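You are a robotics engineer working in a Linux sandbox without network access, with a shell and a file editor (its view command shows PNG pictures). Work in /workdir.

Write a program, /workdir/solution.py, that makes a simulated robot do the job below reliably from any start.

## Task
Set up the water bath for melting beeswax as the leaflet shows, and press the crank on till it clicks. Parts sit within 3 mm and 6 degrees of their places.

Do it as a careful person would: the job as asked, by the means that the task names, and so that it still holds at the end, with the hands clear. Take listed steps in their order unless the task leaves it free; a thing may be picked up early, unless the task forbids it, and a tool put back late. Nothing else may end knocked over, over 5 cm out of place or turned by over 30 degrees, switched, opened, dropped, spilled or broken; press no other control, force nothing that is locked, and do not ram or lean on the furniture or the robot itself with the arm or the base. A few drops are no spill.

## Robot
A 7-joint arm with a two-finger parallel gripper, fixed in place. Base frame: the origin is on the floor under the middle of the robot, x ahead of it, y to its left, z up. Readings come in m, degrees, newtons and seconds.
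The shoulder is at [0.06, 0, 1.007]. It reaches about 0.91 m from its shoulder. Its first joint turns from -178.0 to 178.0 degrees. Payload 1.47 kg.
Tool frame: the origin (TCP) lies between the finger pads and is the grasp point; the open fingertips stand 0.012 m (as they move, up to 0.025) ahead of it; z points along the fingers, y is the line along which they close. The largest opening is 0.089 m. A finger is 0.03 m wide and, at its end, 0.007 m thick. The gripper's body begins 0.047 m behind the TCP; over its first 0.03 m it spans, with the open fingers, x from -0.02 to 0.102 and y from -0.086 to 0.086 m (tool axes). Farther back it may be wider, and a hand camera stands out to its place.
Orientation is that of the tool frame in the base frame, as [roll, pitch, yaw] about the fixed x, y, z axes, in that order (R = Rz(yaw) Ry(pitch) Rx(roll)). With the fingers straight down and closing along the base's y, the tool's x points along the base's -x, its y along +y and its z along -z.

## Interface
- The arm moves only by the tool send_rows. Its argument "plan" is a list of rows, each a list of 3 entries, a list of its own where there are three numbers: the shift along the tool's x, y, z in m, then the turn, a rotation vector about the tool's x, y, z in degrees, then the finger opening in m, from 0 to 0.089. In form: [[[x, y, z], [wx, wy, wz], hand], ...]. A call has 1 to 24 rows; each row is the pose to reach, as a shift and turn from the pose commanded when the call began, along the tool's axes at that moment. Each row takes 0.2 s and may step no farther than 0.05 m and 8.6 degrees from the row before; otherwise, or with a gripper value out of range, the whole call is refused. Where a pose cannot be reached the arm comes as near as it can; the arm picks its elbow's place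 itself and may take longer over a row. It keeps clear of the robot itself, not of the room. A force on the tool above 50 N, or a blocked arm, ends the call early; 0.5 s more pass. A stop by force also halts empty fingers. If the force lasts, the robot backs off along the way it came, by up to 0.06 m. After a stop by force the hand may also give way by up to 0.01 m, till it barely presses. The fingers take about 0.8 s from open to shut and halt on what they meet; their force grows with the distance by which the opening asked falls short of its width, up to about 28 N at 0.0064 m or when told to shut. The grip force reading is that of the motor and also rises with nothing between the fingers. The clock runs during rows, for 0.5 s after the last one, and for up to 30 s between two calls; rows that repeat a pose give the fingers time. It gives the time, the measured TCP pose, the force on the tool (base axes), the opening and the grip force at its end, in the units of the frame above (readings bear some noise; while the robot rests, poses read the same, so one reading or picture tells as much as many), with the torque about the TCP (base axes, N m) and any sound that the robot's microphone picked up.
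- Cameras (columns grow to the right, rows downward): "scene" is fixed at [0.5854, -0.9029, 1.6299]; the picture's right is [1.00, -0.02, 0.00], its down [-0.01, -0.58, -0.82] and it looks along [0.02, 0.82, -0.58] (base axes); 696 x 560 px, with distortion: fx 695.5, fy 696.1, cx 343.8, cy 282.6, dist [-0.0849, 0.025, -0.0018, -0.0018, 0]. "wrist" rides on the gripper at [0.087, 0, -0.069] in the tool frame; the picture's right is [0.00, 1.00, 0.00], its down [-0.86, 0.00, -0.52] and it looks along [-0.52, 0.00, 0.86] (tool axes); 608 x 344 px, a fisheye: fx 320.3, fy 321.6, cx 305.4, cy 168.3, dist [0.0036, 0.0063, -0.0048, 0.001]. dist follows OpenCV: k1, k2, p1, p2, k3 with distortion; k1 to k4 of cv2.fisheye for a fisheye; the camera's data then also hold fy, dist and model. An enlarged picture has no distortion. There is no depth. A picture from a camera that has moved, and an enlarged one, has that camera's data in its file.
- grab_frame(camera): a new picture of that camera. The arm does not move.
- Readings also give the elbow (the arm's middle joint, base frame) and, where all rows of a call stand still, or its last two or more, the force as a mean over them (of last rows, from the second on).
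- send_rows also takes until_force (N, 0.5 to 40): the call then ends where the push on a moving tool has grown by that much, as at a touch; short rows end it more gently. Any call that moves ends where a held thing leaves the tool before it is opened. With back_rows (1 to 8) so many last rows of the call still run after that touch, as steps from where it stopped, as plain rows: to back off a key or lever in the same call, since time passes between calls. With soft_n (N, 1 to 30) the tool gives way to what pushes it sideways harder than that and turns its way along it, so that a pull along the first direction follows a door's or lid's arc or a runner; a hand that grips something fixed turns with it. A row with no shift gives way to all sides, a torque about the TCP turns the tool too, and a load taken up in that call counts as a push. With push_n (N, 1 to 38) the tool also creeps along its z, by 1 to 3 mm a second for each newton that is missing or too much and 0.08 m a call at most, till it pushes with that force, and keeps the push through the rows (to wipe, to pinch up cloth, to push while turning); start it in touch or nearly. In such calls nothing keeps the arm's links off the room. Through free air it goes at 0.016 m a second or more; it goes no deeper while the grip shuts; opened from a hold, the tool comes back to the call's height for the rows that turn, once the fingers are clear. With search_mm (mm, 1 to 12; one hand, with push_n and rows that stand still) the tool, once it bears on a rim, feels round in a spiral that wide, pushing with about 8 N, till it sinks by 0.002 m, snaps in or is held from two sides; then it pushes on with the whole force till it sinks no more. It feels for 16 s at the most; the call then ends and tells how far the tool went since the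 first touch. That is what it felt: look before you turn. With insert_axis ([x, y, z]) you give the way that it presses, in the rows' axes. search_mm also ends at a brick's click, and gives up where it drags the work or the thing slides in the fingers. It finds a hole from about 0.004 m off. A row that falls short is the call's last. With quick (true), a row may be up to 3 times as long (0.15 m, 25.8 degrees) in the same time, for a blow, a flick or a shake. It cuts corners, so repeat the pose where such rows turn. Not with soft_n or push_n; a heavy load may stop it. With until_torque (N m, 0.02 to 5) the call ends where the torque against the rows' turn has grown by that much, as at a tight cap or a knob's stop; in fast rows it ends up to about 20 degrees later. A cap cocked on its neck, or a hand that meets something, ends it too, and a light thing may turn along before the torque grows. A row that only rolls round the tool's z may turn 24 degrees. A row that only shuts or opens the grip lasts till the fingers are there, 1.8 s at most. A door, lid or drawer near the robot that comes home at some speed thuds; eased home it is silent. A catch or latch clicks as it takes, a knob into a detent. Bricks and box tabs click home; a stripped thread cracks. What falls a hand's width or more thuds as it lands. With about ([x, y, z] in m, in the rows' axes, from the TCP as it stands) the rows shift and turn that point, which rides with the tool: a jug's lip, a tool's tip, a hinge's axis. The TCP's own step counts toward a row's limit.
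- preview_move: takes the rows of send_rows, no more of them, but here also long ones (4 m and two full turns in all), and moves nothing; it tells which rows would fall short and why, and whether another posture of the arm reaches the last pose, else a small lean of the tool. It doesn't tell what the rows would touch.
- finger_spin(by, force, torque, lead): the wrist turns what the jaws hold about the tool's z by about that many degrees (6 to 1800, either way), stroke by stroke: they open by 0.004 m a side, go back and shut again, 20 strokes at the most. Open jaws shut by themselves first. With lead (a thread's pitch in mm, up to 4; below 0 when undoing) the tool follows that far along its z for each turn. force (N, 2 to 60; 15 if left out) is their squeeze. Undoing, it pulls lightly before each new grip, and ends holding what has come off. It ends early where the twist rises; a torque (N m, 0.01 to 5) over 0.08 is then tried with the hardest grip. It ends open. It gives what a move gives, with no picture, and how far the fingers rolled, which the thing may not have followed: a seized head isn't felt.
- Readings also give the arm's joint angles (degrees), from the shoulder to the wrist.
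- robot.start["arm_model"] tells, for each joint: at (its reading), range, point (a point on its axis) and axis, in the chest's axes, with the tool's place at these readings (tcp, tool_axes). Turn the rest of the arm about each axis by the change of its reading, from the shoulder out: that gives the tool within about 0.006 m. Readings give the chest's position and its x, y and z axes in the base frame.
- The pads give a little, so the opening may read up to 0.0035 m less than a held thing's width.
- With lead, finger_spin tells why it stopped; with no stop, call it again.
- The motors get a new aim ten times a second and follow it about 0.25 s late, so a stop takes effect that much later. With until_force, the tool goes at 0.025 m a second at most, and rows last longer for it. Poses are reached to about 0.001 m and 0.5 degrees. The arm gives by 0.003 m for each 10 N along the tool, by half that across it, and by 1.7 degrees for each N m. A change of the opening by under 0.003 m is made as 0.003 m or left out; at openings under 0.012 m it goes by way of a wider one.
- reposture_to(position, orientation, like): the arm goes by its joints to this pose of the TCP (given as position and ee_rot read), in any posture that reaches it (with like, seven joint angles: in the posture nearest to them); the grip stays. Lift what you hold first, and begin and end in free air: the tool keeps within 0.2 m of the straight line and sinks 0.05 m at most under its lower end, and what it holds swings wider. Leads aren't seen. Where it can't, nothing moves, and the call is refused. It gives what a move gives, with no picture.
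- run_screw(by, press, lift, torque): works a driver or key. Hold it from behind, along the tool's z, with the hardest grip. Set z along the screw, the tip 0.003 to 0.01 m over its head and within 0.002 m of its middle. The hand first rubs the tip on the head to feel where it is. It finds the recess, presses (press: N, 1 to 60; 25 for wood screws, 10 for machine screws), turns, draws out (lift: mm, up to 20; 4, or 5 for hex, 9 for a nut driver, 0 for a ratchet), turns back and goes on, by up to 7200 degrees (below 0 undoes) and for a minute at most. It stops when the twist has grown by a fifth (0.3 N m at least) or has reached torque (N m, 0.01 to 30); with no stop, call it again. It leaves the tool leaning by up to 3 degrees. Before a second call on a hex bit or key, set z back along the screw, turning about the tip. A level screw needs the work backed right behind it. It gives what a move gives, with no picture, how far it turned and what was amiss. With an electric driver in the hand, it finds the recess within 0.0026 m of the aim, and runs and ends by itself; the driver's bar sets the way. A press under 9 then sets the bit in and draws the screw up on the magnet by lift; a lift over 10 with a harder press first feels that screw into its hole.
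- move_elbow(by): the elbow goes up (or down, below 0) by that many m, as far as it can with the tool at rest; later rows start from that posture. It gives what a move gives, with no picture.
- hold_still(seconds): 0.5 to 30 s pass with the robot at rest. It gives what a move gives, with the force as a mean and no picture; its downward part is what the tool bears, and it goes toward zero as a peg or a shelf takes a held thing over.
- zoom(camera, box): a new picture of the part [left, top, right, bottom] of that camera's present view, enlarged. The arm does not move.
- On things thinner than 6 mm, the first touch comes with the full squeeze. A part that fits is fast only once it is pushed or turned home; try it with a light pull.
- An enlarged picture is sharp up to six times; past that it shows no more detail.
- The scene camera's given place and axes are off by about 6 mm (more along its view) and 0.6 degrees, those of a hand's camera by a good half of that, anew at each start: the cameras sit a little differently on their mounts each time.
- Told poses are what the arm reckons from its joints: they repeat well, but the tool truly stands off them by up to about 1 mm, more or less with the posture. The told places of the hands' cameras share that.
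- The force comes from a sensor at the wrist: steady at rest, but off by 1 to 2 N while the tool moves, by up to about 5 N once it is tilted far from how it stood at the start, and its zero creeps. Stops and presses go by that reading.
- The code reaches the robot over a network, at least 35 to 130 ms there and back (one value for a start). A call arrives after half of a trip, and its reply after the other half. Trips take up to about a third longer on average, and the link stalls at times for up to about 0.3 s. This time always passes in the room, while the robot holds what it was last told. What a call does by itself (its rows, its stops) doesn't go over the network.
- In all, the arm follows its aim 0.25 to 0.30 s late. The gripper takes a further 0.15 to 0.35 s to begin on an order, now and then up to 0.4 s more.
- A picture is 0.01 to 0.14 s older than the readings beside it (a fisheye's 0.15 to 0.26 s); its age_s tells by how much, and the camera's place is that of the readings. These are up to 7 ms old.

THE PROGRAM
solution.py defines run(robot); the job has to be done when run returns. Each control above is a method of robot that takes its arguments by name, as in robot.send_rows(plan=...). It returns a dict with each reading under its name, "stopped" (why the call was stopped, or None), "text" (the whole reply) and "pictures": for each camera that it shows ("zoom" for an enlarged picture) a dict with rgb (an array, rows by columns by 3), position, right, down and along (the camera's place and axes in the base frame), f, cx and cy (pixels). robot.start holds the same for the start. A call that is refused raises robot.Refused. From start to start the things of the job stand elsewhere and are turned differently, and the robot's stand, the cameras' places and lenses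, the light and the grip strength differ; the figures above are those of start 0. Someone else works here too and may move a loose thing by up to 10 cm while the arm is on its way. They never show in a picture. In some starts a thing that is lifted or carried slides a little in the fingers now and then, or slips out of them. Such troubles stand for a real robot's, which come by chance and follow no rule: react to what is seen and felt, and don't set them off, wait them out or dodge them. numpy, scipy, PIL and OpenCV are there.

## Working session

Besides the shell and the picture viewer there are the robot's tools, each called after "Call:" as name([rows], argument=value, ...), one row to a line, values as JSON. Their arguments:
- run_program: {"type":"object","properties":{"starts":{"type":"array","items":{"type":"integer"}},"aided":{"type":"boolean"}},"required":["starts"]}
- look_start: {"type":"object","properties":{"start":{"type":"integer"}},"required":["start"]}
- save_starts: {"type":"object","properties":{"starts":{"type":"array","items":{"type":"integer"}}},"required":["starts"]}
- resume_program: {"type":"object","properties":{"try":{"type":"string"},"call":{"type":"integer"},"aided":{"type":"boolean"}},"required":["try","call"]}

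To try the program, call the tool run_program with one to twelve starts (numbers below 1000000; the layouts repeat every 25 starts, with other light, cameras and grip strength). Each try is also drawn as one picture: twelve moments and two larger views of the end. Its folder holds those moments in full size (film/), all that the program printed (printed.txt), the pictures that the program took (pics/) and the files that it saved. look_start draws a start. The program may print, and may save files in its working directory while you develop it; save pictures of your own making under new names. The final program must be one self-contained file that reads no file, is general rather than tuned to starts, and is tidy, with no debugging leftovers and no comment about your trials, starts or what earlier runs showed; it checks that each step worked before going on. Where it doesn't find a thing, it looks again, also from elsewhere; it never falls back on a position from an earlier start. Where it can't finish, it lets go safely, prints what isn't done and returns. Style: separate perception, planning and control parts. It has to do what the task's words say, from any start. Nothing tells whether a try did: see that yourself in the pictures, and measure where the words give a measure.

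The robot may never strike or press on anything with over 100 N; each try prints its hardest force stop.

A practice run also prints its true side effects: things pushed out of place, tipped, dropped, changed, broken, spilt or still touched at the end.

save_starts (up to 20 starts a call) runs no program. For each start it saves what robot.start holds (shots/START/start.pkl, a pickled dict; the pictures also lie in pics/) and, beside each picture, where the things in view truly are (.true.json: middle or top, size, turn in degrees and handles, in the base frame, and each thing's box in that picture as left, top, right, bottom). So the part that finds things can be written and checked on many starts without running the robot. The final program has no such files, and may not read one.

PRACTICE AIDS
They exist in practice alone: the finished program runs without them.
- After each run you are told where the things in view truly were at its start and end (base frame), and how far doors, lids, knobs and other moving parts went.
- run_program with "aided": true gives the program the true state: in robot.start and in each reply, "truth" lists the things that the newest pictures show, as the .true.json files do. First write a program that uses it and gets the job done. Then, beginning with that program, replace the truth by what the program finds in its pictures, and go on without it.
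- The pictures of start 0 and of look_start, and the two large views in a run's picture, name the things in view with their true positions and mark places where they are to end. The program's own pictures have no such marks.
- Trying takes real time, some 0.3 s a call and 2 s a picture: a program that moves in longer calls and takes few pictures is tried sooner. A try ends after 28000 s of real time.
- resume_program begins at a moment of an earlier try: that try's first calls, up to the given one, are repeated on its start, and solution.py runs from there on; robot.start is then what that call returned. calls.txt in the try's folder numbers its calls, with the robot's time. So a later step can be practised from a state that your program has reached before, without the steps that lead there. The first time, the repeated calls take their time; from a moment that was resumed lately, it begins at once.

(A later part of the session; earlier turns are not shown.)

```bash
cd /workdir && cat src/k_job.py
```

```text
# ======================================================================
# Control: the job
# ======================================================================

TOUCH = 3.5         # newtons
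HARD_PRESS = 40.0   # newtons
ATTEMPTS = 12


class Handler:
    """Takes parts and puts them down, by sight and touch."""

    def __init__(self, arm, pilot, observer, planner, world):
        self.arm, self.pilot, self.observer, self.planner, self.world = arm, pilot, observer, planner, world
        self.plan = None

    @contextlib.contextmanager
    def trying(self, plan):
        """Tells the planner if what is done meanwhile goes wrong."""
        try:
            yield
        except Trouble:
            self.planner.failed.append(plan)
            raise

    def grasp(self, name, plan):
        """Goes to a part, looks at it from close by and shuts the fingers on it; returns the part's pose."""
        world = self.world
        self.arm.opening, before = opening_round(plan.width), world[name].pose
        with self.trying(plan):
            self.pilot.travel(backed(plan.pose @ plan.grip, APPROACH))
        if not self.observer.confirm(name):
            raise Trouble(f"the {name} isn't where it was")
        world.set_down(world[name])
        with self.trying(plan):
            adapted = self.planner.adapted(name, plan, world[name].pose @ inverse(before))
            if adapted is None:
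                raise Trouble(f"the {name} lies otherwise than it seemed")
            self.pinch(name, adapted)
        return adapted.pose

    def pinch(self, name, plan):
        arm, tool, self.plan = self.arm, plan.pose @ plan.grip, plan
        arm.follow([backed(tool, 0.035)], 0.015)
        if arm.follow([backed(tool, 0.012)], 0.005, until_force=TOUCH):
            arm.follow([tool], 0.003, until_force=TOUCH)
        if pose_gap(arm.tool, tool)[0] < 0.003:
            arm.set_opening(0.0)
        if not (arm.opening == 0 and self.grips()):
            arm.set_opening(opening_round(plan.width))
            self.draw_back()
            raise Trouble(f"the fingers didn't get hold of the {name}")

    def take(self, name, plan):
        pose = self.grasp(name, plan)
        self.world.add(self.world[name].moved(inverse(self.arm.tool) @ pose, held=True))
        self.arm.follow([shifted(self.arm.aim, plan.rise * Z)], 0.01)
        if not self.holds():
            raise Trouble(f"the {name} isn't in the hand")

    def grips(self):
        return max(self.plan.width - 0.0045, self.plan.width / 2) < self.arm.width < self.plan.width + 0.003

    def holds(self):
        return self.grips() and self.observer.confirm(self.world.load.name)

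    def waiting_pose(self, goal, depth):
        """The tool pose at which the load waits over a goal that lies so deep."""
        return shifted(goal @ inverse(self.world.load.pose), (depth + LIFT) * Z)

    def hover(self, goal, depth, aside=np.zeros(3)):
        """Carries the load to where it waits over a goal, or aside from there; returns views of both."""
        load = self.world.load
        self.pilot.travel(shifted(self.waiting_pose(goal, depth), aside))
        centre = carry(goal, load.shape.centre * [1, 1, 0.5]) + (depth + LIFT / 2) * Z + aside / 2
        views = self.observer.glance(centre, max(load.shape.radius, 0.05) + 0.035 + np.linalg.norm(aside) / 2)
        if not (self.grips() and self.world.track(load.name, views)):
            raise Trouble(f"the {load.name} isn't in the hand")
        return views

    def can_leave(self, goal, depth):
        load = self.world.load
        return self.planner.can_leave(load.name, goal @ inverse(load.pose), self.plan.width, depth, 0.0)

    def line_up(self):
        """Brings the load over its place in the bath till the pictures show it there; returns that place."""
        world, name, goal = self.world, self.world.load.name, None
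        telling = ("stand", world.landmark, SEATS[name].parent, "paddle")
        guides = [other for other in world.installed if other in telling]
        for _ in range(5):
            target = self.planner.seat_target(name)
            goal = self.planner.best_goal(world.load, self.plan.width, target) if goal is None else goal
            if goal is None:
                break
            aside = self.observer.sidestep(self.waiting_pose(goal, target.depth))
            views = self.hover(goal, target.depth, aside)
            if world.track(world.landmark, views):
                world.match_load(guides, views)
                if aside.any() and self.can_leave(world.nearest_goal(name, goal), target.depth):
                    world.match_load(guides, self.hover(world.nearest_goal(name, goal), target.depth))
            else:
                self.observer.search_bath()
            goal = world.nearest_goal(name, goal)
            distance, angle = pose_gap(shifted(goal, (target.depth + LIFT) * Z), self.arm.tool @ world.load.pose)
            if not self.can_leave(goal, target.depth):
                goal = None
            elif distance < 0.003 and angle < 2.5:
                return goal
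        raise Trouble(f"the {name} can't be put in with this grip")

    def lower(self, tool, depth, entry=np.zeros(3)):
        """Lowers the load, slowly where it enters (shifted by entry) and where it lands, till it touches.

        Returns how far above the given tool pose that was."""
        legs = [(depth + 0.015, entry, 0.01), (depth + 0.004, entry, 0.005), (depth - 0.005, entry, 0.0015),
                (0.003, 0.0, 0.004), (-0.004, 0.0, 0.001)]
        for height, shift, step in legs:
            if height < 0 or 0.003 <= height < self.arm.aim[2, 3] - tool[2, 3] - 0.002:
                if not self.arm.follow([shifted(tool, shift + height * Z)], step, until_force=TOUCH):
                    break
        return self.arm.tool[2, 3] - tool[2, 3]

    def insert(self):
        """Puts the load into its place in the bath and lets go of it."""
        name = self.world.load.name
        for radius in (0, 2, 4):
            if self.feel_in(self.line_up(), np.array(ring_of(radius, 0, 3 * radius)) * MM):
                if name == "crank":
                    self.press()
                return self.release()
        self.planner.failed.append(self.plan)
        raise Trouble(f"the {name} doesn't go in")

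    def feel_in(self, goal, shifts):
        """Lowers the load at a goal and, while it lands on a rim, shifted from there; returns whether it went in."""
        arm, load = self.arm, self.world.load
        tool, depth = goal @ inverse(load.pose), SEATS[load.name].depth * MM
        shaft = carry(self.world["paddle"].pose, 0.11 * Z) if load.name == "lid" else goal[:3, 3]
        entry, height = (shaft - goal[:3, 3]) * [1, 1, 0], None
        for shift in [np.zeros(3), *shifts]:
            if height is not None:
                arm.follow([shifted(arm.aim, 0.005 * Z), shifted(tool, shift + entry + (height + 0.005) * Z)], 0.003)
            height = self.lower(shifted(tool, shift), depth, entry)
            if not self.grips():
                raise Trouble(f"the {load.name} isn't in the hand")
            if height < (depth - 0.004 if load.name == "crank" else 0.0028):
                return True
        arm.follow([shifted(arm.aim, (depth + LIFT - height) * Z)], 0.008)
        return False

    def press(self):
        """From a touch, presses straight down harder and harder till there is a click, and eases off again."""
        arm = self.arm
        start, touch, unloaded, clicks = arm.aim, arm.tool, arm.force[2], arm.clicks
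        for _ in range(12):
            spare, drift = HARD_PRESS - arm.force[2] + unloaded, (arm.tool - touch)[:3, 3]
            if arm.clicks > clicks or spare < 1 or drift[2] < -0.012:
                break
            if not arm.follow([shifted(arm.aim, -drift * [1, 1, 0] - 0.004 * Z)], 0.002, until_force=min(spare, 40.0)):
                break
        arm.follow([shifted(start, (arm.tool - touch)[2, 3] * Z)], 0.006)

    def park(self, target):
        """Puts the load down on the board."""
        name, goal = self.world.load.name, self.planner.best_goal(self.world.load, self.plan.width, target)
        if goal is None:
            raise Trouble(f"there is no place to put the {name} down")
        self.hover(goal, 0.0)
        if self.lower(goal @ inverse(self.world.load.pose), 0.0) > 0.008:
            self.arm.follow([shifted(self.arm.aim, LIFT * Z)], 0.01)
            raise Trouble(f"something is in the way where the {name} was to be put down")
        self.release()

    def put_back(self):
        """Lets down whatever the fingers hold, by touch alone, where they took it."""
        tool = self.plan.pose @ self.plan.grip
        self.pilot.travel(shifted(tool, (self.plan.rise + LIFT) * Z))
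        self.arm.follow([shifted(tool, -0.01 * Z)], 0.003, until_force=TOUCH)
        self.release()

    def unload(self):
        """Empties the hand after something went wrong."""
        load = self.world.load
        if self.arm.width < 0.0015:
            self.world.add(load.moved(self.arm.tool @ load.pose))
            self.observer.search(load.name)
            return
        with contextlib.suppress(Trouble):
            if self.holds():
                self.park(self.planner.resting_target(load.name, self.plan.pose))
        if self.world.load is not None:
            self.put_back()

    def release(self):
        load = self.world.load
        self.world.add(load.moved(self.arm.tool @ load.pose))
        self.let_go(load.name)

    def let_go(self, name):
        self.arm.set_opening(opening_to_release(self.plan.width))
        self.draw_back()
        if not self.observer.confirm(name):
            raise Trouble(f"the {name} didn't stay where it was put")

    def draw_back(self):
        self.arm.follow([backed(self.arm.aim, APPROACH)], 0.01)


class Job:
    """Goes through the leaflet's steps, checks each and tries again where one goes wrong."""

    def __init__(self, robot):
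        kinematics = Kinematics(robot.start)
        self.arm, self.world = Arm(robot), World()
        self.planner = Planner(kinematics, self.world)
        self.pilot = Pilot(self.arm, self.planner.router, self.world)
        self.observer = Observer(self.arm, Eyes(self.arm, kinematics), self.pilot, self.world)
        self.handler = Handler(self.arm, self.pilot, self.observer, self.planner, self.world)

    def persist(self, step, name):
        """Repeats a step that concerns the named part till it reports that it is done."""
        trouble, troubles = None, 0
        for _ in range(ATTEMPTS):
            try:
                if trouble or name not in self.world.bodies:
                    self.recover(name, afresh=troubles > 1)
                    trouble = None
                if step(name):
                    return
            except Trouble as error:
                trouble, troubles = error, troubles + 1
        raise trouble or Trouble(f"the {name} doesn't come right")

    def recover(self, name, afresh):
        """Empties the hand and finds the part again, if asked without trusting its last pose."""
        if self.world.load is not None:
            self.handler.unload()
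        elif afresh or name not in self.world.bodies or not self.observer.confirm(name):
            self.observer.search(name)

    def install(self, name):
        if self.world.is_seated(name):
            self.world.installed.append(name)
            return True
        self.observer.check_table()
        plan, direct = self.planner.next_move(name)
        if plan is None:
            raise Trouble(f"there is no way to grip the {name}")
        self.handler.take(name, plan)
        if direct:
            self.handler.insert()
        else:
            self.handler.park(Target(plan.goal[None], 0.0, 0.0))
        return False

    def make_room(self, name):
        """Moves away the parts that would be hard to get at once the bath has grown beside them."""
        self.observer.check_table()
        for body in self.world.standing(self.world.installed):
            plan = body.name in SEATS and self.planner.way_out(body)
            if plan:
                self.handler.take(body.name, plan)
                self.handler.park(Target(plan.goal[None], 0.0, 0.0))
                return False
        return True

    def note_spin(self, name):
        """Looks through the beaker at the paddle, which the lid may have turned as it slid down the shaft."""
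        self.world.track_spin(name, self.observer.glance(self.world[name].centre, 0.07))
        return True

    def press_crank(self, name):
        """Presses on the hub with shut fingertips unless the crank has clicked already."""
        if self.arm.clicks:
            return True
        tool = self.planner.crank_press()
        if tool is None:
            raise Trouble("the crank's hub can't be reached")
        self.arm.opening = 0.0
        self.pilot.travel(shifted(tool, LIFT * Z))
        self.handler.lower(tool, 0.0)
        self.handler.press()
        self.arm.follow([shifted(tool, LIFT * Z)], 0.01)
        self.observer.confirm(name)
        return False

    def crank_angle(self):
        """Degrees from the direction of the thermometer's socket to that of the crank."""
        return wrap(heading(self.world["crank"].pose[:3, 0]) - heading(self.world["cover"].pose[:3, 0]))

    def swing_crank_aside(self, name):
        angle = self.crank_angle()
        if abs(angle) > 60:
            return True
        sides = sorted((80, -80), key=lambda side: abs(side - angle))
        self.turn_crank(name, [side - angle for side in sides])
        return False

    def point_crank(self, name):
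        angle, to_axis = self.crank_angle(), self.world.towards_axis(self.world[name].pose[:3, 3], np.inf)
        if abs(angle) < 3 and np.linalg.norm(to_axis) < 0.0025:
            return True
        self.turn_crank(name, [-angle])
        return False

    def turn_crank(self, name, choices):
        """Turns the crank by its hub, by the first of the angles that the arm can manage, and centres it."""
        plan = next(filter(None, map(self.planner.crank_turn, choices)), None)
        if plan is None:
            raise Trouble("the crank can't be turned")
        pose, world = levelled(self.handler.grasp(name, plan)), self.world
        start, degrees = self.arm.tool, wrap(heading(plan.goal[:3, 0]) - heading(pose[:3, 0]))
        shares, to_axis = np.linspace(0, 1, 25)[1:], world.towards_axis(pose[:3, 3], 0.0025)
        arc = shifted(spun(pose, degrees * shares), to_axis * shares[:, None])
        self.arm.follow(arc @ inverse(pose) @ self.arm.aim, 0.01, 5.0)
        turned = heading(self.arm.tool[:3, 1]) - heading(start[:3, 1])
        for body in (world[name], world["paddle"]):
            body.pose = shifted(spun(body.pose, turned), to_axis)
        self.handler.let_go(name)

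    def steps(self):
        """The steps in their order: the wording, the method that does it and the part that it concerns."""
        tealight, *others, crank, thermometer = [(f"putting in the {name}", self.install, name) for name in SEATS]
        return [("finding the stand", lambda name: True, "stand"),
                tealight,
                ("making room round the stand", self.make_room, "stand"),
                *others,
                ("looking how the paddle is turned", self.note_spin, "paddle"),
                crank,
                ("pressing the crank till it clicks", self.press_crank, "crank"),
                ("swinging the crank aside", self.swing_crank_aside, "crank"),
                thermometer,
                ("pointing the crank as the leaflet shows", self.point_crank, "crank")]

    def withdraw(self):
        """Leaves the hand empty and clear of everything."""
        with contextlib.suppress(Trouble):
            if self.world.load is not None:
                self.handler.unload()
        with contextlib.suppress(Trouble):
            self.pilot.rise(HIGH_UP)

    def run(self):
        todo = self.steps()
        try:
            self.observer.survey()
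            while todo:
                self.persist(*todo[0][1:])
                todo.pop(0)
            for name in self.observer.inspect_bath():
                print(f"Not done: the {name} isn't seen at its place.")
        except Trouble as trouble:
            print(f"Stopped, as {trouble}. Not done: {'; '.join(step[0] for step in todo) or 'the last look'}.")
        self.withdraw()


def run(robot):
    Job(robot).run()
```

```bash
cd /workdir && cat src/f_world.py
```

```text
# ======================================================================
# Perception: what stands where
# ======================================================================

BOARD_THICKNESS = 0.01
FIXTURES = ["board", "leaflet"]
SEATED = (0.0028, 5.0)  # how far (m, degrees) a part may be off its place
PLAY = 0.004            # how far pan and cover can shift on the stand

# The directions of a thing that usually point down while it lies on the board, where that isn't its foot.
RESTS = collections.defaultdict(lambda: [-Z], crank=[(0.09, 1, 0), (0.09, -1, 0), -Z], thermometer=[X, (1, 0, -0.3)])

# Turned so, a thing shows nearly the same edges.
LOOK_ALIKES = {"cover": frame(about(Z, 180)), "beaker": frame(about(X, 180), 0.085 * Z)}

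# The least share of a thing's contours that has to lie on edges of the pictures.
LEAST_AGREEMENT = collections.defaultdict(lambda: 0.48, beaker=0.3, holder=0.4, pan=0.45, tealight=0.42)
HINT = 0.1      # a fit that is no farther from it than this, either way, calls for a closer look

# How a held part may be off in the tool's axes: as it was gripped, and after a slide between the pads.
GRIP_DOUBT = np.r_[0.0012, 0.0005, 0.001, np.radians([1.0, 2.0, 1.5])]
SLIDE_DOUBT = np.r_[0.005, 0.001, 0.005, np.radians([2.0, 8.0, 3.0])]


def rest_turns(name, downs, degrees):
    """Orientations of a thing that rests in one of the given ways, turned about the vertical in steps."""
    turns = []
    for down in unit(downs):
        tip = about(X, 180) if down[2] > 0.999 else turn_onto(down, -Z)
        period = SYMMETRY[name] if abs(down[2]) > 0.999 else 360
        turns += [about(Z, yaw) @ tip for yaw in np.arange(0, max(period, 1), degrees)]
    return turns


def all_downs(name, degrees):
    """Directions all round a thing, about so far apart, of which no two are alike."""
    downs = []
    for slope in np.linspace(0, 180, int(180 / degrees) + 1):
        count = max(1, round(SYMMETRY[name] * np.sin(np.radians(slope)) / degrees))
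        downs += [about(Z, SYMMETRY[name] * index / count) @ about(Y, slope) @ Z for index in range(count)]
    return downs


def align_camera(camera, bodies, views, spread):
    """Corrects a camera's mount so that its views show known bodies where they are."""
    seen = [body.moved(body.pose, body.held) for body in bodies]
    hunt(seen, views, [], spread, rounds=3)
    view = views[0]
    error = inverse(view.told) @ bodies[0].placed(view.tool) @ inverse(seen[0].placed(view.tool)) @ view.pose
    camera.error = np.r_[error[:3, 3], rotation_vector(error[:3, :3])]


def by_camera(views):
    """The wrist camera's views and the scene camera's."""
    return [[view for view in views if view.camera.name == name] for name in ("wrist", "scene")]


def alike(name, pose, like):
    """Of the poses in which a thing looks the same, the one that is turned least from another."""
    if not SYMMETRY[name]:
        return unspun(pose, like)
    return min(spun(pose, np.arange(0, 360, SYMMETRY[name])), key=lambda turned_pose: pose_gap(turned_pose, like)[1])


class World:
    """The things on the table as far as they have been found, and which of them make up the bath so far."""

    def __init__(self):
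        self.bodies, self.table, self.installed = {}, TABLE_HEIGHT, ["stand"]

    def __getitem__(self, name):
        return self.bodies[name]

    def add(self, body):
        self.bodies[body.name] = body

    def standing(self, without=()):
        return [body for body in self.bodies.values() if not body.held and body.name not in without]

    def others(self, name):
        return [body for body in self.bodies.values() if body.name != name]

    @contextlib.contextmanager
    def supposing(self, body):
        """For a while, takes the body as being there."""
        before = self.bodies.get(body.name)
        self.add(body)
        try:
            yield body
        finally:
            del self.bodies[body.name]
            if before is not None:
                self.add(before)

    def fenced(self):
        """For a while, takes as full all the room over the board that things not yet found may fill."""
        return self.supposing(Body("fence", FENCE_SHAPE, self["board"].pose))

    @contextlib.contextmanager
    def built_up_to(self, name):
        """For a while, takes all the parts that come before the named one as being in their places."""
        with contextlib.ExitStack() as stack:
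            for earlier in list(SEATS)[:list(SEATS).index(name)]:
                if earlier not in self.installed:
                    stack.enter_context(self.supposing(Body(earlier, SHAPES[earlier], self.goals(earlier)[0])))
            yield

    @property
    def load(self):
        return next((body for body in self.bodies.values() if body.held), None)

    @property
    def landmark(self):
        """The topmost large part of the bath, by which the whole of it is tracked."""
        return [name for name in ("stand", "pan", "cover") if name in self.installed][-1]

    def update(self, body):
        """Takes over a thing's new pose; the bath goes along with its landmark, the stand only beyond the play."""
        if body.name == self.landmark:
            old = self[body.name].pose
            change = levelled(alike(body.name, body.pose, old)) @ inverse(levelled(old))
            in_play = np.linalg.norm(self.towards_axis(body.pose[:3, 3], np.inf)) < PLAY
            for name in self.installed[1:] if in_play else self.installed:
                self[name].pose = change @ self[name].pose
        self.add(body)

    def seat(self, name):
        """Where a part belongs; the paddle lines up with the cover, and the crank with the paddle."""
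        seat, parent = SEATS[name], self[SEATS[name].parent].pose
        lined_up = alike(seat.parent, parent, self["cover"].pose) if seat.parent in ("beaker", "paddle") else parent
        on_axis, origin = carry(parent, np.array([(0, 0, seat.z), (seat.x, 0, seat.z)]) * MM)
        return frame(levelled(lined_up)[:3, :3], origin + self.towards_axis(on_axis, seat.play * MM))

    def towards_axis(self, point, most):
        """The level shift that takes a point to the stand's axis, or at most so far that way."""
        shift = (self["stand"].pose[:3, 3] - point) * [1, 1, 0]
        return unit(shift) * min(np.linalg.norm(shift), most)

    def goals(self, name):
        return spun(self.seat(name), SEATS[name].turns or range(0, 360, 15))

    def nearest_goal(self, name, pose):
        if not SYMMETRY[name]:
            return unspun(self.seat(name), pose)
        return min(self.goals(name), key=lambda goal: pose_gap(goal, pose)[1])

    def misfit(self, name):
        """By how much (m, degrees) a part is off its place."""
        body = self[name]
        goal = body.moved(self.nearest_goal(name, body.pose))
        return float(np.linalg.norm(body.centre - goal.centre)), pose_gap(body.pose, goal.pose)[1]

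    def is_seated(self, name, slack=0.0):
        """Whether a part sits at its place; the crank may stand a little high, and turned any way."""
        if name == "crank":
            offset = (self[name].pose - self.seat(name))[:3, 3]
            return np.linalg.norm(offset[:2]) < 0.004 and abs(offset[2]) < 0.009 and tilt(self[name].pose) < 10
        distance, angle = self.misfit(name)
        return distance < SEATED[0] + slack and angle < SEATED[1]

    def ground(self, points):
        """The points dropped onto the board or the table."""
        local = carry(inverse(self["board"].pose), points)
        on_board = (np.abs(local[:, :2]) < self["board"].shape.high[:2]).all(1)
        return np.c_[points[:, :2], self.table + BOARD_THICKNESS * on_board]

    def stands_level(self, body):
        return not body.held and tilt(body.pose) < 5 and abs(body.pose[2, 3] - self.table - BOARD_THICKNESS) < 0.003

    def places(self, step, near=None, radius=0.0):
        """A grid of places on and round the board, or near a point."""
        if near is None:
            grid = np.stack(np.meshgrid(np.arange(-0.44, 0.44, step), np.arange(-0.22, 0.2, step), [0.0]), -1)
            return self.ground(carry(self["board"].pose, grid.reshape(-1, 3)))
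        grid = np.stack(np.meshgrid(*[np.arange(-radius, radius, step)] * 2, [0.0]), -1).reshape(-1, 3)
        return self.ground(near + grid[np.linalg.norm(grid, axis=1) < radius])

    def gap(self, body):
        """The distance from a body to whatever is nearest; below zero where they overlap."""
        return clearance(body.pose[None], body.shape.probe, self.standing([body.name]), self.table)[0]

    def spread(self, body, shift):
        """The doubt about a standing body's pose, given that about its place."""
        turn = np.degrees(shift / body.shape.radius)
        if self.stands_level(body) or body.name in ("pan", "cover") and body.name in self.installed:
            return doubt(shift, 0.1, turn, 0.0004)
        return doubt(shift, turn, lift=0.7 * shift)

    def fit(self, body, views, spread):
        """A copy of the body drawn onto the pictures' edges from within the spread, and its agreement."""
        fitted, scene = body.moved(body.pose, body.held), self.others(body.name)
        hunt([fitted], views, scene, spread)
        share = settle(fitted, views, scene, spread)
        return fitted.moved(alike(body.name, fitted.pose, body.pose), body.held), share

    def track(self, name, views):
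        """Looks for a thing close to where it is thought to be; returns whether it is there.

        As the arm may hide more from the scene camera than it seems to, a good wrist view also counts by itself."""
        body = self[name]
        spreads = ([GRIP_DOUBT, SLIDE_DOUBT, 2 * SLIDE_DOUBT] if body.held
                   else [self.spread(body, 0.0012), self.spread(body, 0.005)])
        fits = [self.fit(body, views, spread) for spread in spreads]
        fitted, share = fits[np.argmax([share - 0.04 * index for index, (_, share) in enumerate(fits)])]
        if self.is_credible(fitted, share):
            self.update(self.steadied(fitted, body.pose, views) if body.held else fitted)
            return True
        close_ups = [view for view in by_camera(views)[0] if share_in_sight(body, view, self.others(name)) > 0.25]
        return 0 < len(close_ups) < len(views) and self.track(name, close_ups)

    def steadied(self, load, before, views):
        """A held part's fit without its shift along the wrist camera's line of sight, which one view tells poorly.

        The shift stays if the scene camera bears it out, or if the part has plainly slid."""
        centre = carry(before, load.shape.centre)
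        sight, shift = unit(centre - WRIST_CAMERA[:3, 3]), load.centre - centre
        steady = load.moved(shifted(load.pose, -(shift @ sight) * sight), held=True)
        shares = [agreement(body, by_camera(views)[1], self.others(load.name)) for body in (load, steady)]
        return load if shares[0] > shares[1] + 0.05 or np.linalg.norm(np.cross(shift, sight)) > 0.0015 else steady

    def track_spin(self, name, views):
        """Takes over a thing's turn about its own axis where the views clearly show one."""
        fits = [self.fit(self[name], views, doubt(0.001, 0.5, spin, 0.0004)) for spin in (1, 10, 25)]
        fitted, share = fits[np.argmax([share - 0.03 * index for index, (_, share) in enumerate(fits)])]
        if self.is_credible(fitted, share):
            self.update(fitted)

    def is_credible(self, body, share):
        """Whether a fit agrees well enough with the pictures and, if the thing is loose, rests on something."""
        is_loose = not body.held and body.name not in self.installed
        return share > LEAST_AGREEMENT[body.name] and not (is_loose and abs(self.gap(body)) > 0.0045)

    def margin(self, body, views):
        """By how much the views agree with a body better than they have to."""
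        return agreement(body, views, self.others(body.name)) - LEAST_AGREEMENT[body.name]

    def seems_moved(self, name, views):
        """Whether the views show a thing's place without the thing."""
        body, scene = self[name], self.others(name)
        views = [view for view in views if share_in_sight(body, view, scene) > 0.5]
        if not views:
            return False
        return settle(body.moved(body.pose), views, scene, self.spread(body, 0.001)) < LEAST_AGREEMENT[name]

    def match_load(self, names, views):
        """Fits the held part and the named things together, so that they are right as against each other."""
        free = [(self.load, GRIP_DOUBT)] + [(self[name], self.spread(self[name], 0.0007)) for name in names]
        before = [body.pose for body, _ in free]
        adjust(free, [], views, list(self.bodies.values()), [], FINE_BLURS)
        for (body, _), pose in zip(free, before):
            body.pose = alike(body.name, body.pose, pose)
        self.add(self.steadied(self.load, before[0], views))

    def guesses(self, name, places, degrees):
        """Sets of poses that a thing may be in: at rest as usual, on its way into its seat, and heaped on anything."""
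        shape, middle = SHAPES[name], self["board"].centre
        yield Relief(middle, self.ground, []).lay(shape, rest_turns(name, RESTS[name], degrees), places)
        if name in SEATS and SEATS[name].parent in set(self.installed) & set(self.bodies):
            heights = np.arange(0, SEATS[name].depth + 6, 4)
            shifts = [spot for z in heights for spot in grid_of((-4, 0, 4), (-4, 0, 4), z)]
            seats = spun(self.seat(name), np.arange(0, max(SYMMETRY[name], 1), degrees))
            yield [np.concatenate([shifted(seats, shift) for shift in np.array(shifts) * MM])]
        if name in SEATS:
            turns = rest_turns(name, all_downs(name, max(degrees, 12)), max(degrees, 12))
            relief = Relief(middle, self.ground, self.standing([name, "board"]))
            yield relief.lay(shape, turns, places, 0.002 + 0.08 * shape.radius)

    def candidates(self, name, views, near=None, radius=0.0, thorough=False):
        """Fits of a thing that isn't in the hand, with their agreement, the likeliest first; some may be mere hints.

        Unusual poses are tried only by a thorough search, and only till one fits beyond doubt."""
        shape, surveys = SHAPES[name], [Survey(view, self.others(name)) for view in views]
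        step = float(np.clip(shape.radius / 6, 0.005, 0.009))
        degrees, found = min(15.0, np.degrees(1.3 * step / shape.radius)), []
        for index, batches in enumerate(self.guesses(name, self.places(step, near, radius), degrees)):
            lean = 7.0 if shape.radius < 0.05 else 5.0 if index else 1.0
            for pose in scan(shape, batches, surveys, step, doubt(0.5 * step, lean, 0.5 * degrees, 0.003)):
                for guess in [pose, pose @ LOOK_ALIKES[name]] if name in LOOK_ALIKES else [pose]:
                    body, share = self.fit(Body(name, shape, guess), views, doubt(0.0015, 0.5 * lean, 0.15 * degrees))
                    share -= 0.06 * (min(angle_between(down, -body.pose[2, :3]) for down in RESTS[name]) > 20)
                    if self.is_credible(body, share + HINT):
                        rating = rate_poses(shape, guess[None], surveys, 0.22 * step)[0]
                        found.append((share + 0.3 * rating, share, body))
            if not thorough or any(share > LEAST_AGREEMENT[name] + 0.2 for _, share, _ in found):
                break
        return [(body, share) for _, share, body in sorted(found, key=lambda item: -item[0])]

    def find(self, name, views, near=None, radius=0.0, thorough=False):
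        """Searches the views for a thing that isn't in the hand; returns its body or None."""
        candidates = self.candidates(name, views, near, radius, thorough)
        return next((body for body, share in candidates if self.is_credible(body, share)), None)

    def find_bath(self, views):
        """Searches the views for the stand near its last place and moves the bath there; returns whether it could."""
        rest = copy.copy(self)
        rest.bodies = {name: body for name, body in self.bodies.items() if name not in self.installed}
        stand, old = rest.find("stand", views, self["stand"].centre, 0.13), self["stand"].pose
        if stand is None:
            return False
        self.set_down(stand)
        for name in self.installed:
            self[name].pose = alike("stand", stand.pose, old) @ inverse(old) @ self[name].pose
        return self.track(self.landmark, views)

    def set_down(self, body):
        """Stands a body that is all but level exactly on the board."""
        if self.stands_level(body):
            top = [[*body.centre[:2], self.table + BOARD_THICKNESS]]
            body.pose = resting(body.shape, levelled(body.pose)[:3, :3], np.array(top))[0]

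    def calibrate(self, eyes, views):
        """Works out both cameras' true mounts from views of the fingers and the board."""
        board = self["board"]
        wrist, scene = by_camera(views)
        align_camera(eyes.wrist, [hand_body(wrist[0].opening)], wrist, doubt(0.004, 0.02))
        hunt([board], wrist, [], doubt(0.012, 0.02, 1.0, 0.005), rounds=3)
        align_camera(eyes.scene, [board], scene, doubt(0.012, 0.4, 1.0, 0.008))
        self.refine(eyes, views, ["board"], [0.002, 0.0015, 0.001, 0.001])
        self.level_board(board.centre[2] + BOARD_THICKNESS / 2)
        eyes.wrist.beige, eyes.scene.beige = board_colour(board, wrist), board_colour(board, scene)

    def recalibrate(self, eyes, views):
        """Works the mounts out anew from the things found, which tell more than the flat board does."""
        (wrist, scene), things = by_camera(views), self.standing(FIXTURES)
        for body in things:
            self.add(self.fit(body, wrist, doubt(0.0015, 1.0))[0])
        self.refine(eyes, wrist, [body.name for body in things], FINE_BLURS)
        for view in scene:
            view.slip = np.zeros(6)
        align_camera(eyes.scene, self.standing(["leaflet"]), scene, doubt(0.004, 0.6))
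        self.refine(eyes, views, [body.name for body in things], (0.0015,) + FINE_BLURS)
        if "stand" in self.bodies:
            self.level_board(self["stand"].pose[2, 3])

    def refine(self, eyes, views, names, blurs):
        """Adjusts the cameras of the views and the named things together."""
        free = [(self[name], doubt(0.005, 0.1 if name == "board" else 2, 1)) for name in names]
        hand = hand_body(next(view.opening for view in views if view.camera is eyes.wrist))
        adjust(free, [hand], views, self.standing(), list({view.camera: None for view in views}), blurs)

    def level_board(self, top):
        """Lays the board flat with its top at that height; the leaflet stands behind it."""
        board = self["board"]
        self.table = top - BOARD_THICKNESS
        board.pose = levelled(frame(board.pose[:3, :3], [*board.centre[:2], self.table]))
        self.add(Body("leaflet", SHAPES["leaflet"], board.pose @ frame(origin=0.1945 * Y)))
```

```bash
cd /workdir && cat src/j_observe.py src/i_arm.py; ls runs | tail -30; ls runs/030_start423; cat dev/t33.py
```

```text
# ======================================================================
# Control: travelling and looking round
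# ======================================================================

class Pilot:
    """Takes the hand, and what it holds, through free air."""

    def __init__(self, arm, router, world):
        self.arm, self.router, self.world = arm, router, world

    @property
    def probe(self):
        load = self.world.load
        return probe_for(self.arm.width if load else self.arm.opening, load)

    @property
    def height(self):
        """How high over the table the lowest point of the hand and its load is."""
        return carry(self.arm.tool, self.probe[:, :3])[:, 2].min() - self.world.table

    def travel(self, goal):
        self.square_up()
        path = self.router.route(self.arm.tool, goal, self.probe)
        if path is None:
            self.rise(HIGH_UP)
            path = self.router.route(self.arm.tool, goal, self.probe)
        if path is None and self.height > OVER_LOOSE_THINGS:
            self.go_home(self.bearing(goal[:3, 3]))
            path = self.router.route(self.arm.tool, goal, self.probe)
        if path is None:
            raise Trouble("there is no free way for the hand")
        for leg in self._legs(path):
            if not self.arm.follow(leg):
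                raise Trouble(f"the arm stopped on its way ({self.arm.reading['stopped'] or 'out of reach'})")
            self._tuck_elbow()

    def _legs(self, path):
        """The path in pieces, short ones where the upper arm stands so steep that the elbow tends to wander."""
        is_steep = self.router.kinematics.solve(path[1:])[0][:, 1] < np.radians(STEEP)
        marks = np.cumsum(is_steep * step_lengths(path, 0.1, 90.0)).astype(int)
        return np.split(path[1:], np.flatnonzero(np.diff(marks[:-3])) + 1)

    def _tuck_elbow(self):
        """Brings an elbow that has wandered sideways, where the room isn't known, back over the arm."""
        arm, kinematics = self.arm, self.router.kinematics
        if arm.elbow_swing > 22:
            arm.raise_elbow()
        if arm.elbow_swing > 22 and self.world.load is None and self.height > OVER_LOOSE_THINGS - 0.02:
            angles, reached = kinematics.solve(arm.aim[None])
            sweep = kinematics.forward(np.linspace(arm.angles, angles[0], 12))[0]
            stray = np.linalg.norm((sweep - arm.aim)[:, :3, 3], axis=1).max()
            if reached[0] and stray < 0.03 and self.router.room(sweep, self.probe).min() > 0.015:
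                with contextlib.suppress(Trouble):
                    arm.reposture(arm.aim, angles[0])

    def square_up(self):
        """Brings the arm back to the posture that the plans assume."""
        self._tuck_elbow()
        if self.arm.elbow_swing > 60:
            self.rise(HIGH_UP)
            self.go_home(self.bearing(self.arm.tool[:3, 3]))

    def bearing(self, point):
        return heading(point - self.router.kinematics.shoulder)

    def rise(self, height):
        """Lifts the hand till all of it is that high over the table, as far as reach and room allow."""
        tool, router, probe = self.arm.tool, self.router, self.probe
        lift, best = height - self.height, []
        for pull in (0.0, 0.5, 1.0) if lift > 0.005 else ():
            inward = unit((router.kinematics.shoulder - tool[:3, 3]) * [1, 1, 0])
            path = straight_path(tool, shifted(tool, lift * (Z + pull * inward)), 0.01)
            free = router.room(path, probe) > min(router.room(tool[None], probe)[0], 0.01) - 0.001
            best = max(best, path[np.logical_and.accumulate(free & router.kinematics.solve(path)[1])], key=len)
        if len(best):
            self.arm.follow(best, 0.025)

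    def go_home(self, swing):
        """Raises the hand in front of the shoulder, with the elbow up, facing that way (degrees)."""
        kinematics = self.router.kinematics
        home = frame(about(Z, swing) @ about(Y, 180) @ about(Z, 180),
                     kinematics.shoulder * [1, 1, 0] + about(Z, swing) @ (0.42, 0, TABLE_HEIGHT + 0.36))
        self.arm.reposture(home, kinematics.solve(home[None])[0][0])


class Observer:
    """Takes the cameras to the things and keeps the world up to date."""

    # Where the wrist camera surveys the board: x and y on it, the slant of the look and the roll of the hand.
    STATIONS = [(0.26, -0.1, (0.3, 0.1), -40), (0.25, 0.07, (-0.1, 0.3), 20), (0.0, 0.06, (0.25, 0.25), 70),
                (0.0, -0.11, (-0.3, 0.0), 0), (-0.23, -0.1, (0.1, -0.1), -70), (-0.23, 0.07, (-0.25, 0.25), -10)]
    OTHER_STATIONS = [(x, y, (-across, along), -roll) for x, y, (across, along), roll in STATIONS]
    OTHER_STATIONS += [(0.38, -0.06, (0.2, 0.0), 30), (-0.38, -0.06, (-0.2, 0.0), -30)]
    LARGE, SMALL = ["stand", "cover", "tealight", "lid"], ["pan", "paddle", "crank", "holder", "beaker", "thermometer"]

    def __init__(self, arm, eyes, pilot, world):
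        self.arm, self.eyes, self.pilot, self.world = arm, eyes, pilot, world

    def survey(self):
        """Finds the board, calibrates the cameras and finds all things on the board."""
        world, eyes = self.world, self.eyes
        world.add(self._board())
        world.level_board(TABLE_HEIGHT + BOARD_THICKNESS)
        self.pilot.go_home(self.pilot.bearing(world["board"].centre))
        views = self._tour(self.STATIONS)
        views.append(eyes.look(eyes.wrist, self.arm.tool[:3, 3], 0.06))
        world.calibrate(eyes, views)
        self._collect(self.LARGE, views, world.find)
        world.recalibrate(eyes, views)
        self._collect(self.LARGE + self.SMALL, views, world.find)
        world.recalibrate(eyes, views)
        if not world.bodies.keys() >= {*self.LARGE, *self.SMALL}:
            self._collect(self.LARGE + self.SMALL, views + self._tour(self.OTHER_STATIONS), self._seek)
        for body in world.standing():
            world.set_down(body)

    def _board(self):
        for swing in (None, 0, 50, -50):
            if swing is not None:
                self.pilot.go_home(swing)
                self.arm.rest()
            for camera in (self.eyes.scene, self.eyes.wrist):
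                board = find_board(self.eyes.look(camera))
                if board is not None:
                    return board
        raise Trouble("the board isn't to be seen")

    def _collect(self, names, views, find):
        for name in names:
            body = None if name in self.world.bodies else find(name, views)
            if body is not None:
                self.world.add(body)

    def _seek(self, name, views, near=None, radius=0.0):
        """A thorough search of the views for a thing; where they leave a doubt, a closer look decides.

        From the scene camera's one direction a wrong pose may fit well, so the wrist camera has to bear it out."""
        world, checked = self.world, []
        for body, share in world.candidates(name, views, near, radius, thorough=True):
            if share > LEAST_AGREEMENT[name] + HINT and world.margin(body, by_camera(views)[0]) > 0:
                return body
            if len(checked) < 3 and all(np.linalg.norm(body.centre - spot) > 0.03 for spot in checked):
                checked.append(body.centre)
                close_ups = self._look_from_sides(body.centre, body.shape.radius + 0.05, (-70, 70))
                found = world.find(name, close_ups, body.centre, 0.04, thorough=True)
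                if found is not None and world.margin(found, by_camera(close_ups)[0]) > -HINT:
                    return found
        return None

    def _tour(self, stations):
        """Wrist views from the stations, and of the scene camera's tiles those that the arm blocks least."""
        board, views, tiles = self.world["board"].pose, [], {}
        for x, y, slant, roll in stations:
            views += self._look_from(carry(board, (x, y, 0.02)), 0.19, 0.34, board[:3, :3] @ (*slant, -1), roll)
            for index, centre in enumerate(self._tile_centres()):
                blocked = self.eyes.share_blocked(centre, 0.16)
                if index not in tiles or blocked < tiles[index][0] - 0.05:
                    tiles[index] = blocked, self.eyes.look(self.eyes.scene, centre, 0.23)
        return views + [view for _, view in tiles.values() if view is not None]

    def _look_from(self, target, radius, distance, look, roll):
        """The wrist camera's view of the target about along `look`, as a list that is empty if it can't get there."""
        self.pilot.rise(OVER_LOOSE_THINGS)
        with self.world.fenced():
            tool = self.pilot.router.viewpoint(target, distance, look, roll)
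            if tool is None:
                return []
            self.arm.opening = OPEN
            self.pilot.travel(tool)
        self.arm.rest()
        return list(filter(None, [self.eyes.look(self.eyes.wrist, target, radius)]))

    def _look_from_sides(self, target, radius, azimuths):
        outward, views = unit((target - self.pilot.router.kinematics.shoulder) * [1, 1, 0]), []
        for azimuth in azimuths:
            views += self._look_from(target, radius, 0.3, 0.45 * about(Z, azimuth) @ outward - Z, -0.5 * azimuth)
            views += filter(None, [self.eyes.look(self.eyes.scene, target, max(radius, 0.11))])
        return views

    def _tile_centres(self):
        return carry(self.world["board"].pose, [(x, -0.01, 0.03) for x in (-0.24, 0.0, 0.24)])

    def tiles(self):
        return list(filter(None, [self.eyes.look(self.eyes.scene, centre, 0.23) for centre in self._tile_centres()]))

    def glance(self, centre, radius):
        """Both cameras' views of a place, from where the hand is."""
        self.arm.rest()
        return list(filter(None, [self.eyes.look(self.eyes.wrist, centre, radius),
                                  self.eyes.look(self.eyes.scene, centre, max(radius, 0.11))]))

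    def sidestep(self, tool):
        """The shift from a tool pose that lets the wrist camera see past the load to the bath; zero if not needed."""
        bath, router = self.world[self.world.landmark], self.pilot.router
        shifts = np.array([(0, 0, 0), *ring_of(45, 20)]) * MM
        tools = frames(tool[:3, :3], tool[:3, 3] + shifts)
        shares = np.array([self.eyes.share_foreseen(bath, pose, self.world.others(bath.name)) for pose in tools])
        free = router.arm_is_clear(tools) & (router.room(tools, self.pilot.probe) > 0.01)
        gains = (shares - shares[0] - 0.1) * free * (shares[0] < 0.22)
        return shifts[gains.argmax()] * (gains.max() > 0)

    def confirm(self, name):
        """Whether a thing is where it is thought to be; brings its pose up to date."""
        body = self.world[name]
        centre = carry(body.placed(self.arm.tool), body.shape.centre)
        return self.world.track(name, self.glance(centre, body.shape.radius + 0.025))

    def check_table(self):
        """Finds again whatever has been moved."""
        world, views = self.world, self.tiles()
        if world.seems_moved(world.landmark, views):
            self.search_bath()
        for body in world.standing([*FIXTURES, *world.installed]):
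            if world.seems_moved(body.name, views):
                self.search(body.name)

    def search(self, name):
        """Looks for a thing: round its last place, from more and more sides, and then all over the board."""
        world = self.world
        old, body = world.bodies.pop(name, None), None
        self.arm.rest(1.5)
        if old is not None:
            body = self._seek(name, self._look_from_sides(old.centre, 0.16, (-70, 70)), old.centre, 0.15)
        for stations in (self.STATIONS, self.OTHER_STATIONS):
            body = body or self._seek(name, self._tour(stations))
        if body is None:
            raise Trouble(f"the {name} isn't to be seen")
        world.set_down(body)
        world.add(body)

    def search_bath(self):
        """Finds the stand again, with all that is in it; a hand that is full stays where it is."""
        world, near = self.world, self.world["stand"].centre
        views = self.glance(near, 0.22) if world.load else self._look_from_sides(near, 0.22, (-70, 70))
        if not (world.track(world.landmark, views) or world.find_bath(views)):
            raise Trouble("the stand isn't to be seen")

    def inspect_bath(self):
        """Those of the bath's outer parts that a look from two sides doesn't show at their places.

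        The parts that they sit on are hidden by now, so their places are known less well."""
        world = self.world
        views = self._look_from_sides(world[world.landmark].centre + 0.03 * Z, 0.12, (-70, 70))
        return [name for name in ("cover", "lid", "crank", "thermometer")
                if not (world.track(name, views) and world.is_seated(name, slack=0.002))]
# ======================================================================
# Control: moving the arm and taking pictures
# ======================================================================

OVER_LOOSE_THINGS, HIGH_UP = 0.15, 0.28     # heights over the table
STEEP = 12.0                                # degrees of the upper arm from the vertical, outwards


class Trouble(Exception):
    """A step went wrong; it may be tried again."""


class Arm:
    """Moves the tool along poses in the base frame; keeps the newest readings and the pose that it aims at."""

    def __init__(self, robot):
        self.robot, self.reading, self.opening, self.clicks = robot, robot.start, OPEN, 0
        self.aim = self.tool

    @property
    def tool(self):
        turn = Rotation.from_euler("xyz", self.reading["ee_rot"], degrees=True).as_matrix()
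        return frame(turn, self.reading["position"])

    @property
    def width(self):
        return self.reading["gripper_width"]

    @property
    def force(self):
        return np.array(self.reading["ft_force"])

    @property
    def angles(self):
        return np.radians(self.reading["joint angles"])

    @property
    def elbow_swing(self):
        """Degrees by which the upper arm is rolled out of the posture that the plans assume."""
        return abs(np.degrees(self.angles[2]))

    def _call(self, control, **arguments):
        try:
            self.reading = getattr(self.robot, control)(**arguments)
        except self.robot.Refused as refusal:
            raise Trouble(f"the robot refused a move: {refusal}") from refusal
        sounds = self.reading["text"].partition("heard:")[2].partition("\n")[0]
        self.clicks += "snap" in sounds or "click" in sounds

    def send(self, poses, **options):
        """One call of rows; returns whether it ran to its end."""
        steps = inverse(self.aim) @ np.asarray(poses)
        turns = np.degrees(rotation_vector(steps[:, :3, :3]))
        plan = [[shift.tolist(), turn.tolist(), float(self.opening)] for shift, turn in zip(steps[:, :3, 3], turns)]
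        self._call("send_rows", plan=plan, **options)
        done = not self.reading["stopped"] and "out of reach" not in self.reading["text"]
        self.aim = poses[-1] if done else self.tool
        return done

    def follow(self, path, step=0.035, degrees=7.5, **options):
        """Goes along the path; returns whether its end was reached."""
        poses = paced(np.array([self.aim, *path]), step, degrees)
        return all(self.send(chunk, **options) for chunk in np.array_split(poses, -(-len(poses) // 24)))

    def set_opening(self, opening):
        self.opening = opening
        self.send([self.aim] * 2)

    def rest(self, seconds=0.6):
        """Waits in free air, where the measured pose tells what the arm truly aims at."""
        self._call("hold_still", seconds=seconds)
        self.aim = between(self.aim, self.tool, 0.6)

    def raise_elbow(self):
        self._call("move_elbow", by=0.3)

    def reposture(self, tool, angles):
        orientation = Rotation.from_matrix(tool[:3, :3]).as_euler("xyz", degrees=True)
        self._call("reposture_to", position=tool[:3, 3].tolist(), orientation=orientation.tolist(),
                   like=np.degrees(angles).tolist())
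        self.aim = self.tool


class Eyes:
    """Takes enlarged pictures of places in the base frame."""

    def __init__(self, arm, kinematics):
        self.arm, self.kinematics, pictures = arm, kinematics, arm.robot.start["pictures"]
        self.wrist = Camera("wrist", pictures["wrist"], doubt(0.004, 0.4), doubt(0.0003, 0.03))
        self.scene = Camera("scene", pictures["scene"], doubt(0.008, 0.7), doubt(0.001, 0.01))
        self.scene_pose = camera_pose(pictures["scene"])

    def look(self, camera, centre=None, radius=0.0):
        """A view of the ball round the centre, or of all that the camera sees; None if it is out of sight."""
        box = np.r_[0, 0, camera.size]
        if centre is not None:
            pose = twisted(self.arm.tool @ WRIST_CAMERA if camera is self.wrist else self.scene_pose, camera.error)
            local = carry(inverse(pose), centre)
            rim = camera.pixels(local + radius * np.array([X, -X, Y, -Y]))
            box = np.r_[rim.min(0), rim.max(0)].clip(0, np.tile(camera.size, 2))
            if local[2] < 0.03 or (box[2:] - box[:2]).min() < 16:
                return None
        picture = self.arm.robot.zoom(camera=camera.name, box=[int(edge) for edge in box])["pictures"]["zoom"]
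        return View(picture, camera, self.arm.tool, self.arm.width, self._links() if camera is self.scene else NO_LINKS)

    def share_blocked(self, centre, radius):
        """How much of a level square round the centre the arm hides from the scene camera."""
        points = centre + radius * np.array(grid_of(*[np.linspace(-1, 1, 12)] * 2, 0))
        hand = [hand_body(self.arm.width), CAMERA_BODY]
        return hidden_by(hand, self._links(), self.arm.tool, self.scene_pose[:3, 3], points).mean()

    def share_foreseen(self, body, tool, scene):
        """How much of a body's contours, of those that face it, the wrist camera would show from that tool pose."""
        camera = tool @ WRIST_CAMERA
        points = carry(body.pose, body.shape.facing_contours(carry(inverse(body.pose), camera[:3, 3]))[:, :3])
        pixels = self.wrist.pixels(carry(inverse(camera), points))
        hidden = hidden_by([*scene, hand_body(self.arm.width)], NO_LINKS, tool, camera[:3, 3], points)
        return (((pixels > 0) & (pixels < self.wrist.size)).all(1) & ~hidden).mean()

    def _links(self):
        """Middles and radii of spheres that hold all of the arm; the last three lie in the slim wrist."""
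        middles = self.kinematics.links(self.arm.angles[None])[0]
        return np.c_[middles, [LINK_SHADOW] * (len(middles) - 3) + [LINK_RADIUS] * 3]
028_start176
028_start178
028_start181
028_start187
028_start188
028_start190
028_start191
028_start194
028_start196
028_start199
029_start300
029_start302
029_start304
029_start305
029_start307
029_start308
029_start309
029_start310
029_start311
029_start314
030_start406
030_start415
030_start416
030_start417
030_start418
030_start420
030_start421
030_start422
030_start423
030_start424
calls.txt
film
film.png
pics
printed.txt
solution.py
import cv2,glob,json,sys,numpy as np
S=json.loads(sys.argv[2]); lights=[]; lost=[]
def lab(f,t): 
    im=cv2.resize(cv2.imread(f),(250,250),interpolation=cv2.INTER_AREA); cv2.putText(im,t,(3,16),0,0.5,(0,0,255),2); return im
for s,xy in S.items():
    d=f'/workdir/runs/{sys.argv[1]}_start{s}'
    calls=[l.split() for l in open(d+'/calls.txt') if l[0].isdigit()]
    fs=sorted(glob.glob(d+'/pics/*_zoom.png'),key=lambda f:int(f.split('/')[-1].split('_')[0]))
    z=[i for i,c in enumerate(calls) if c[-1]=='zoom']; F=dict(zip(z,fs))
    hit=[]
    for f in fs:
        j=json.load(open(f[:-3]+'json')); v=np.array([*xy,0.765])-j['position']; r=np.linalg.norm(v)
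        if r<0.2 and v@j['along']/r>0.97: hit.append(f)
    lights.append(lab(hit[1],s))
    for i in range(1,len(calls)):
        if calls[i][-1]=='hold_still' and 1.45<float(calls[i][1])-float(calls[i-1][1]):
            print(s,[(c[0],c[1],c[-1][:4]) for c in calls[i-4:i+1]])
cv2.imwrite('/workdir/pics/a.png',np.vstack([np.hstack(lights[:5]),np.hstack(lights[5:10])]))
```

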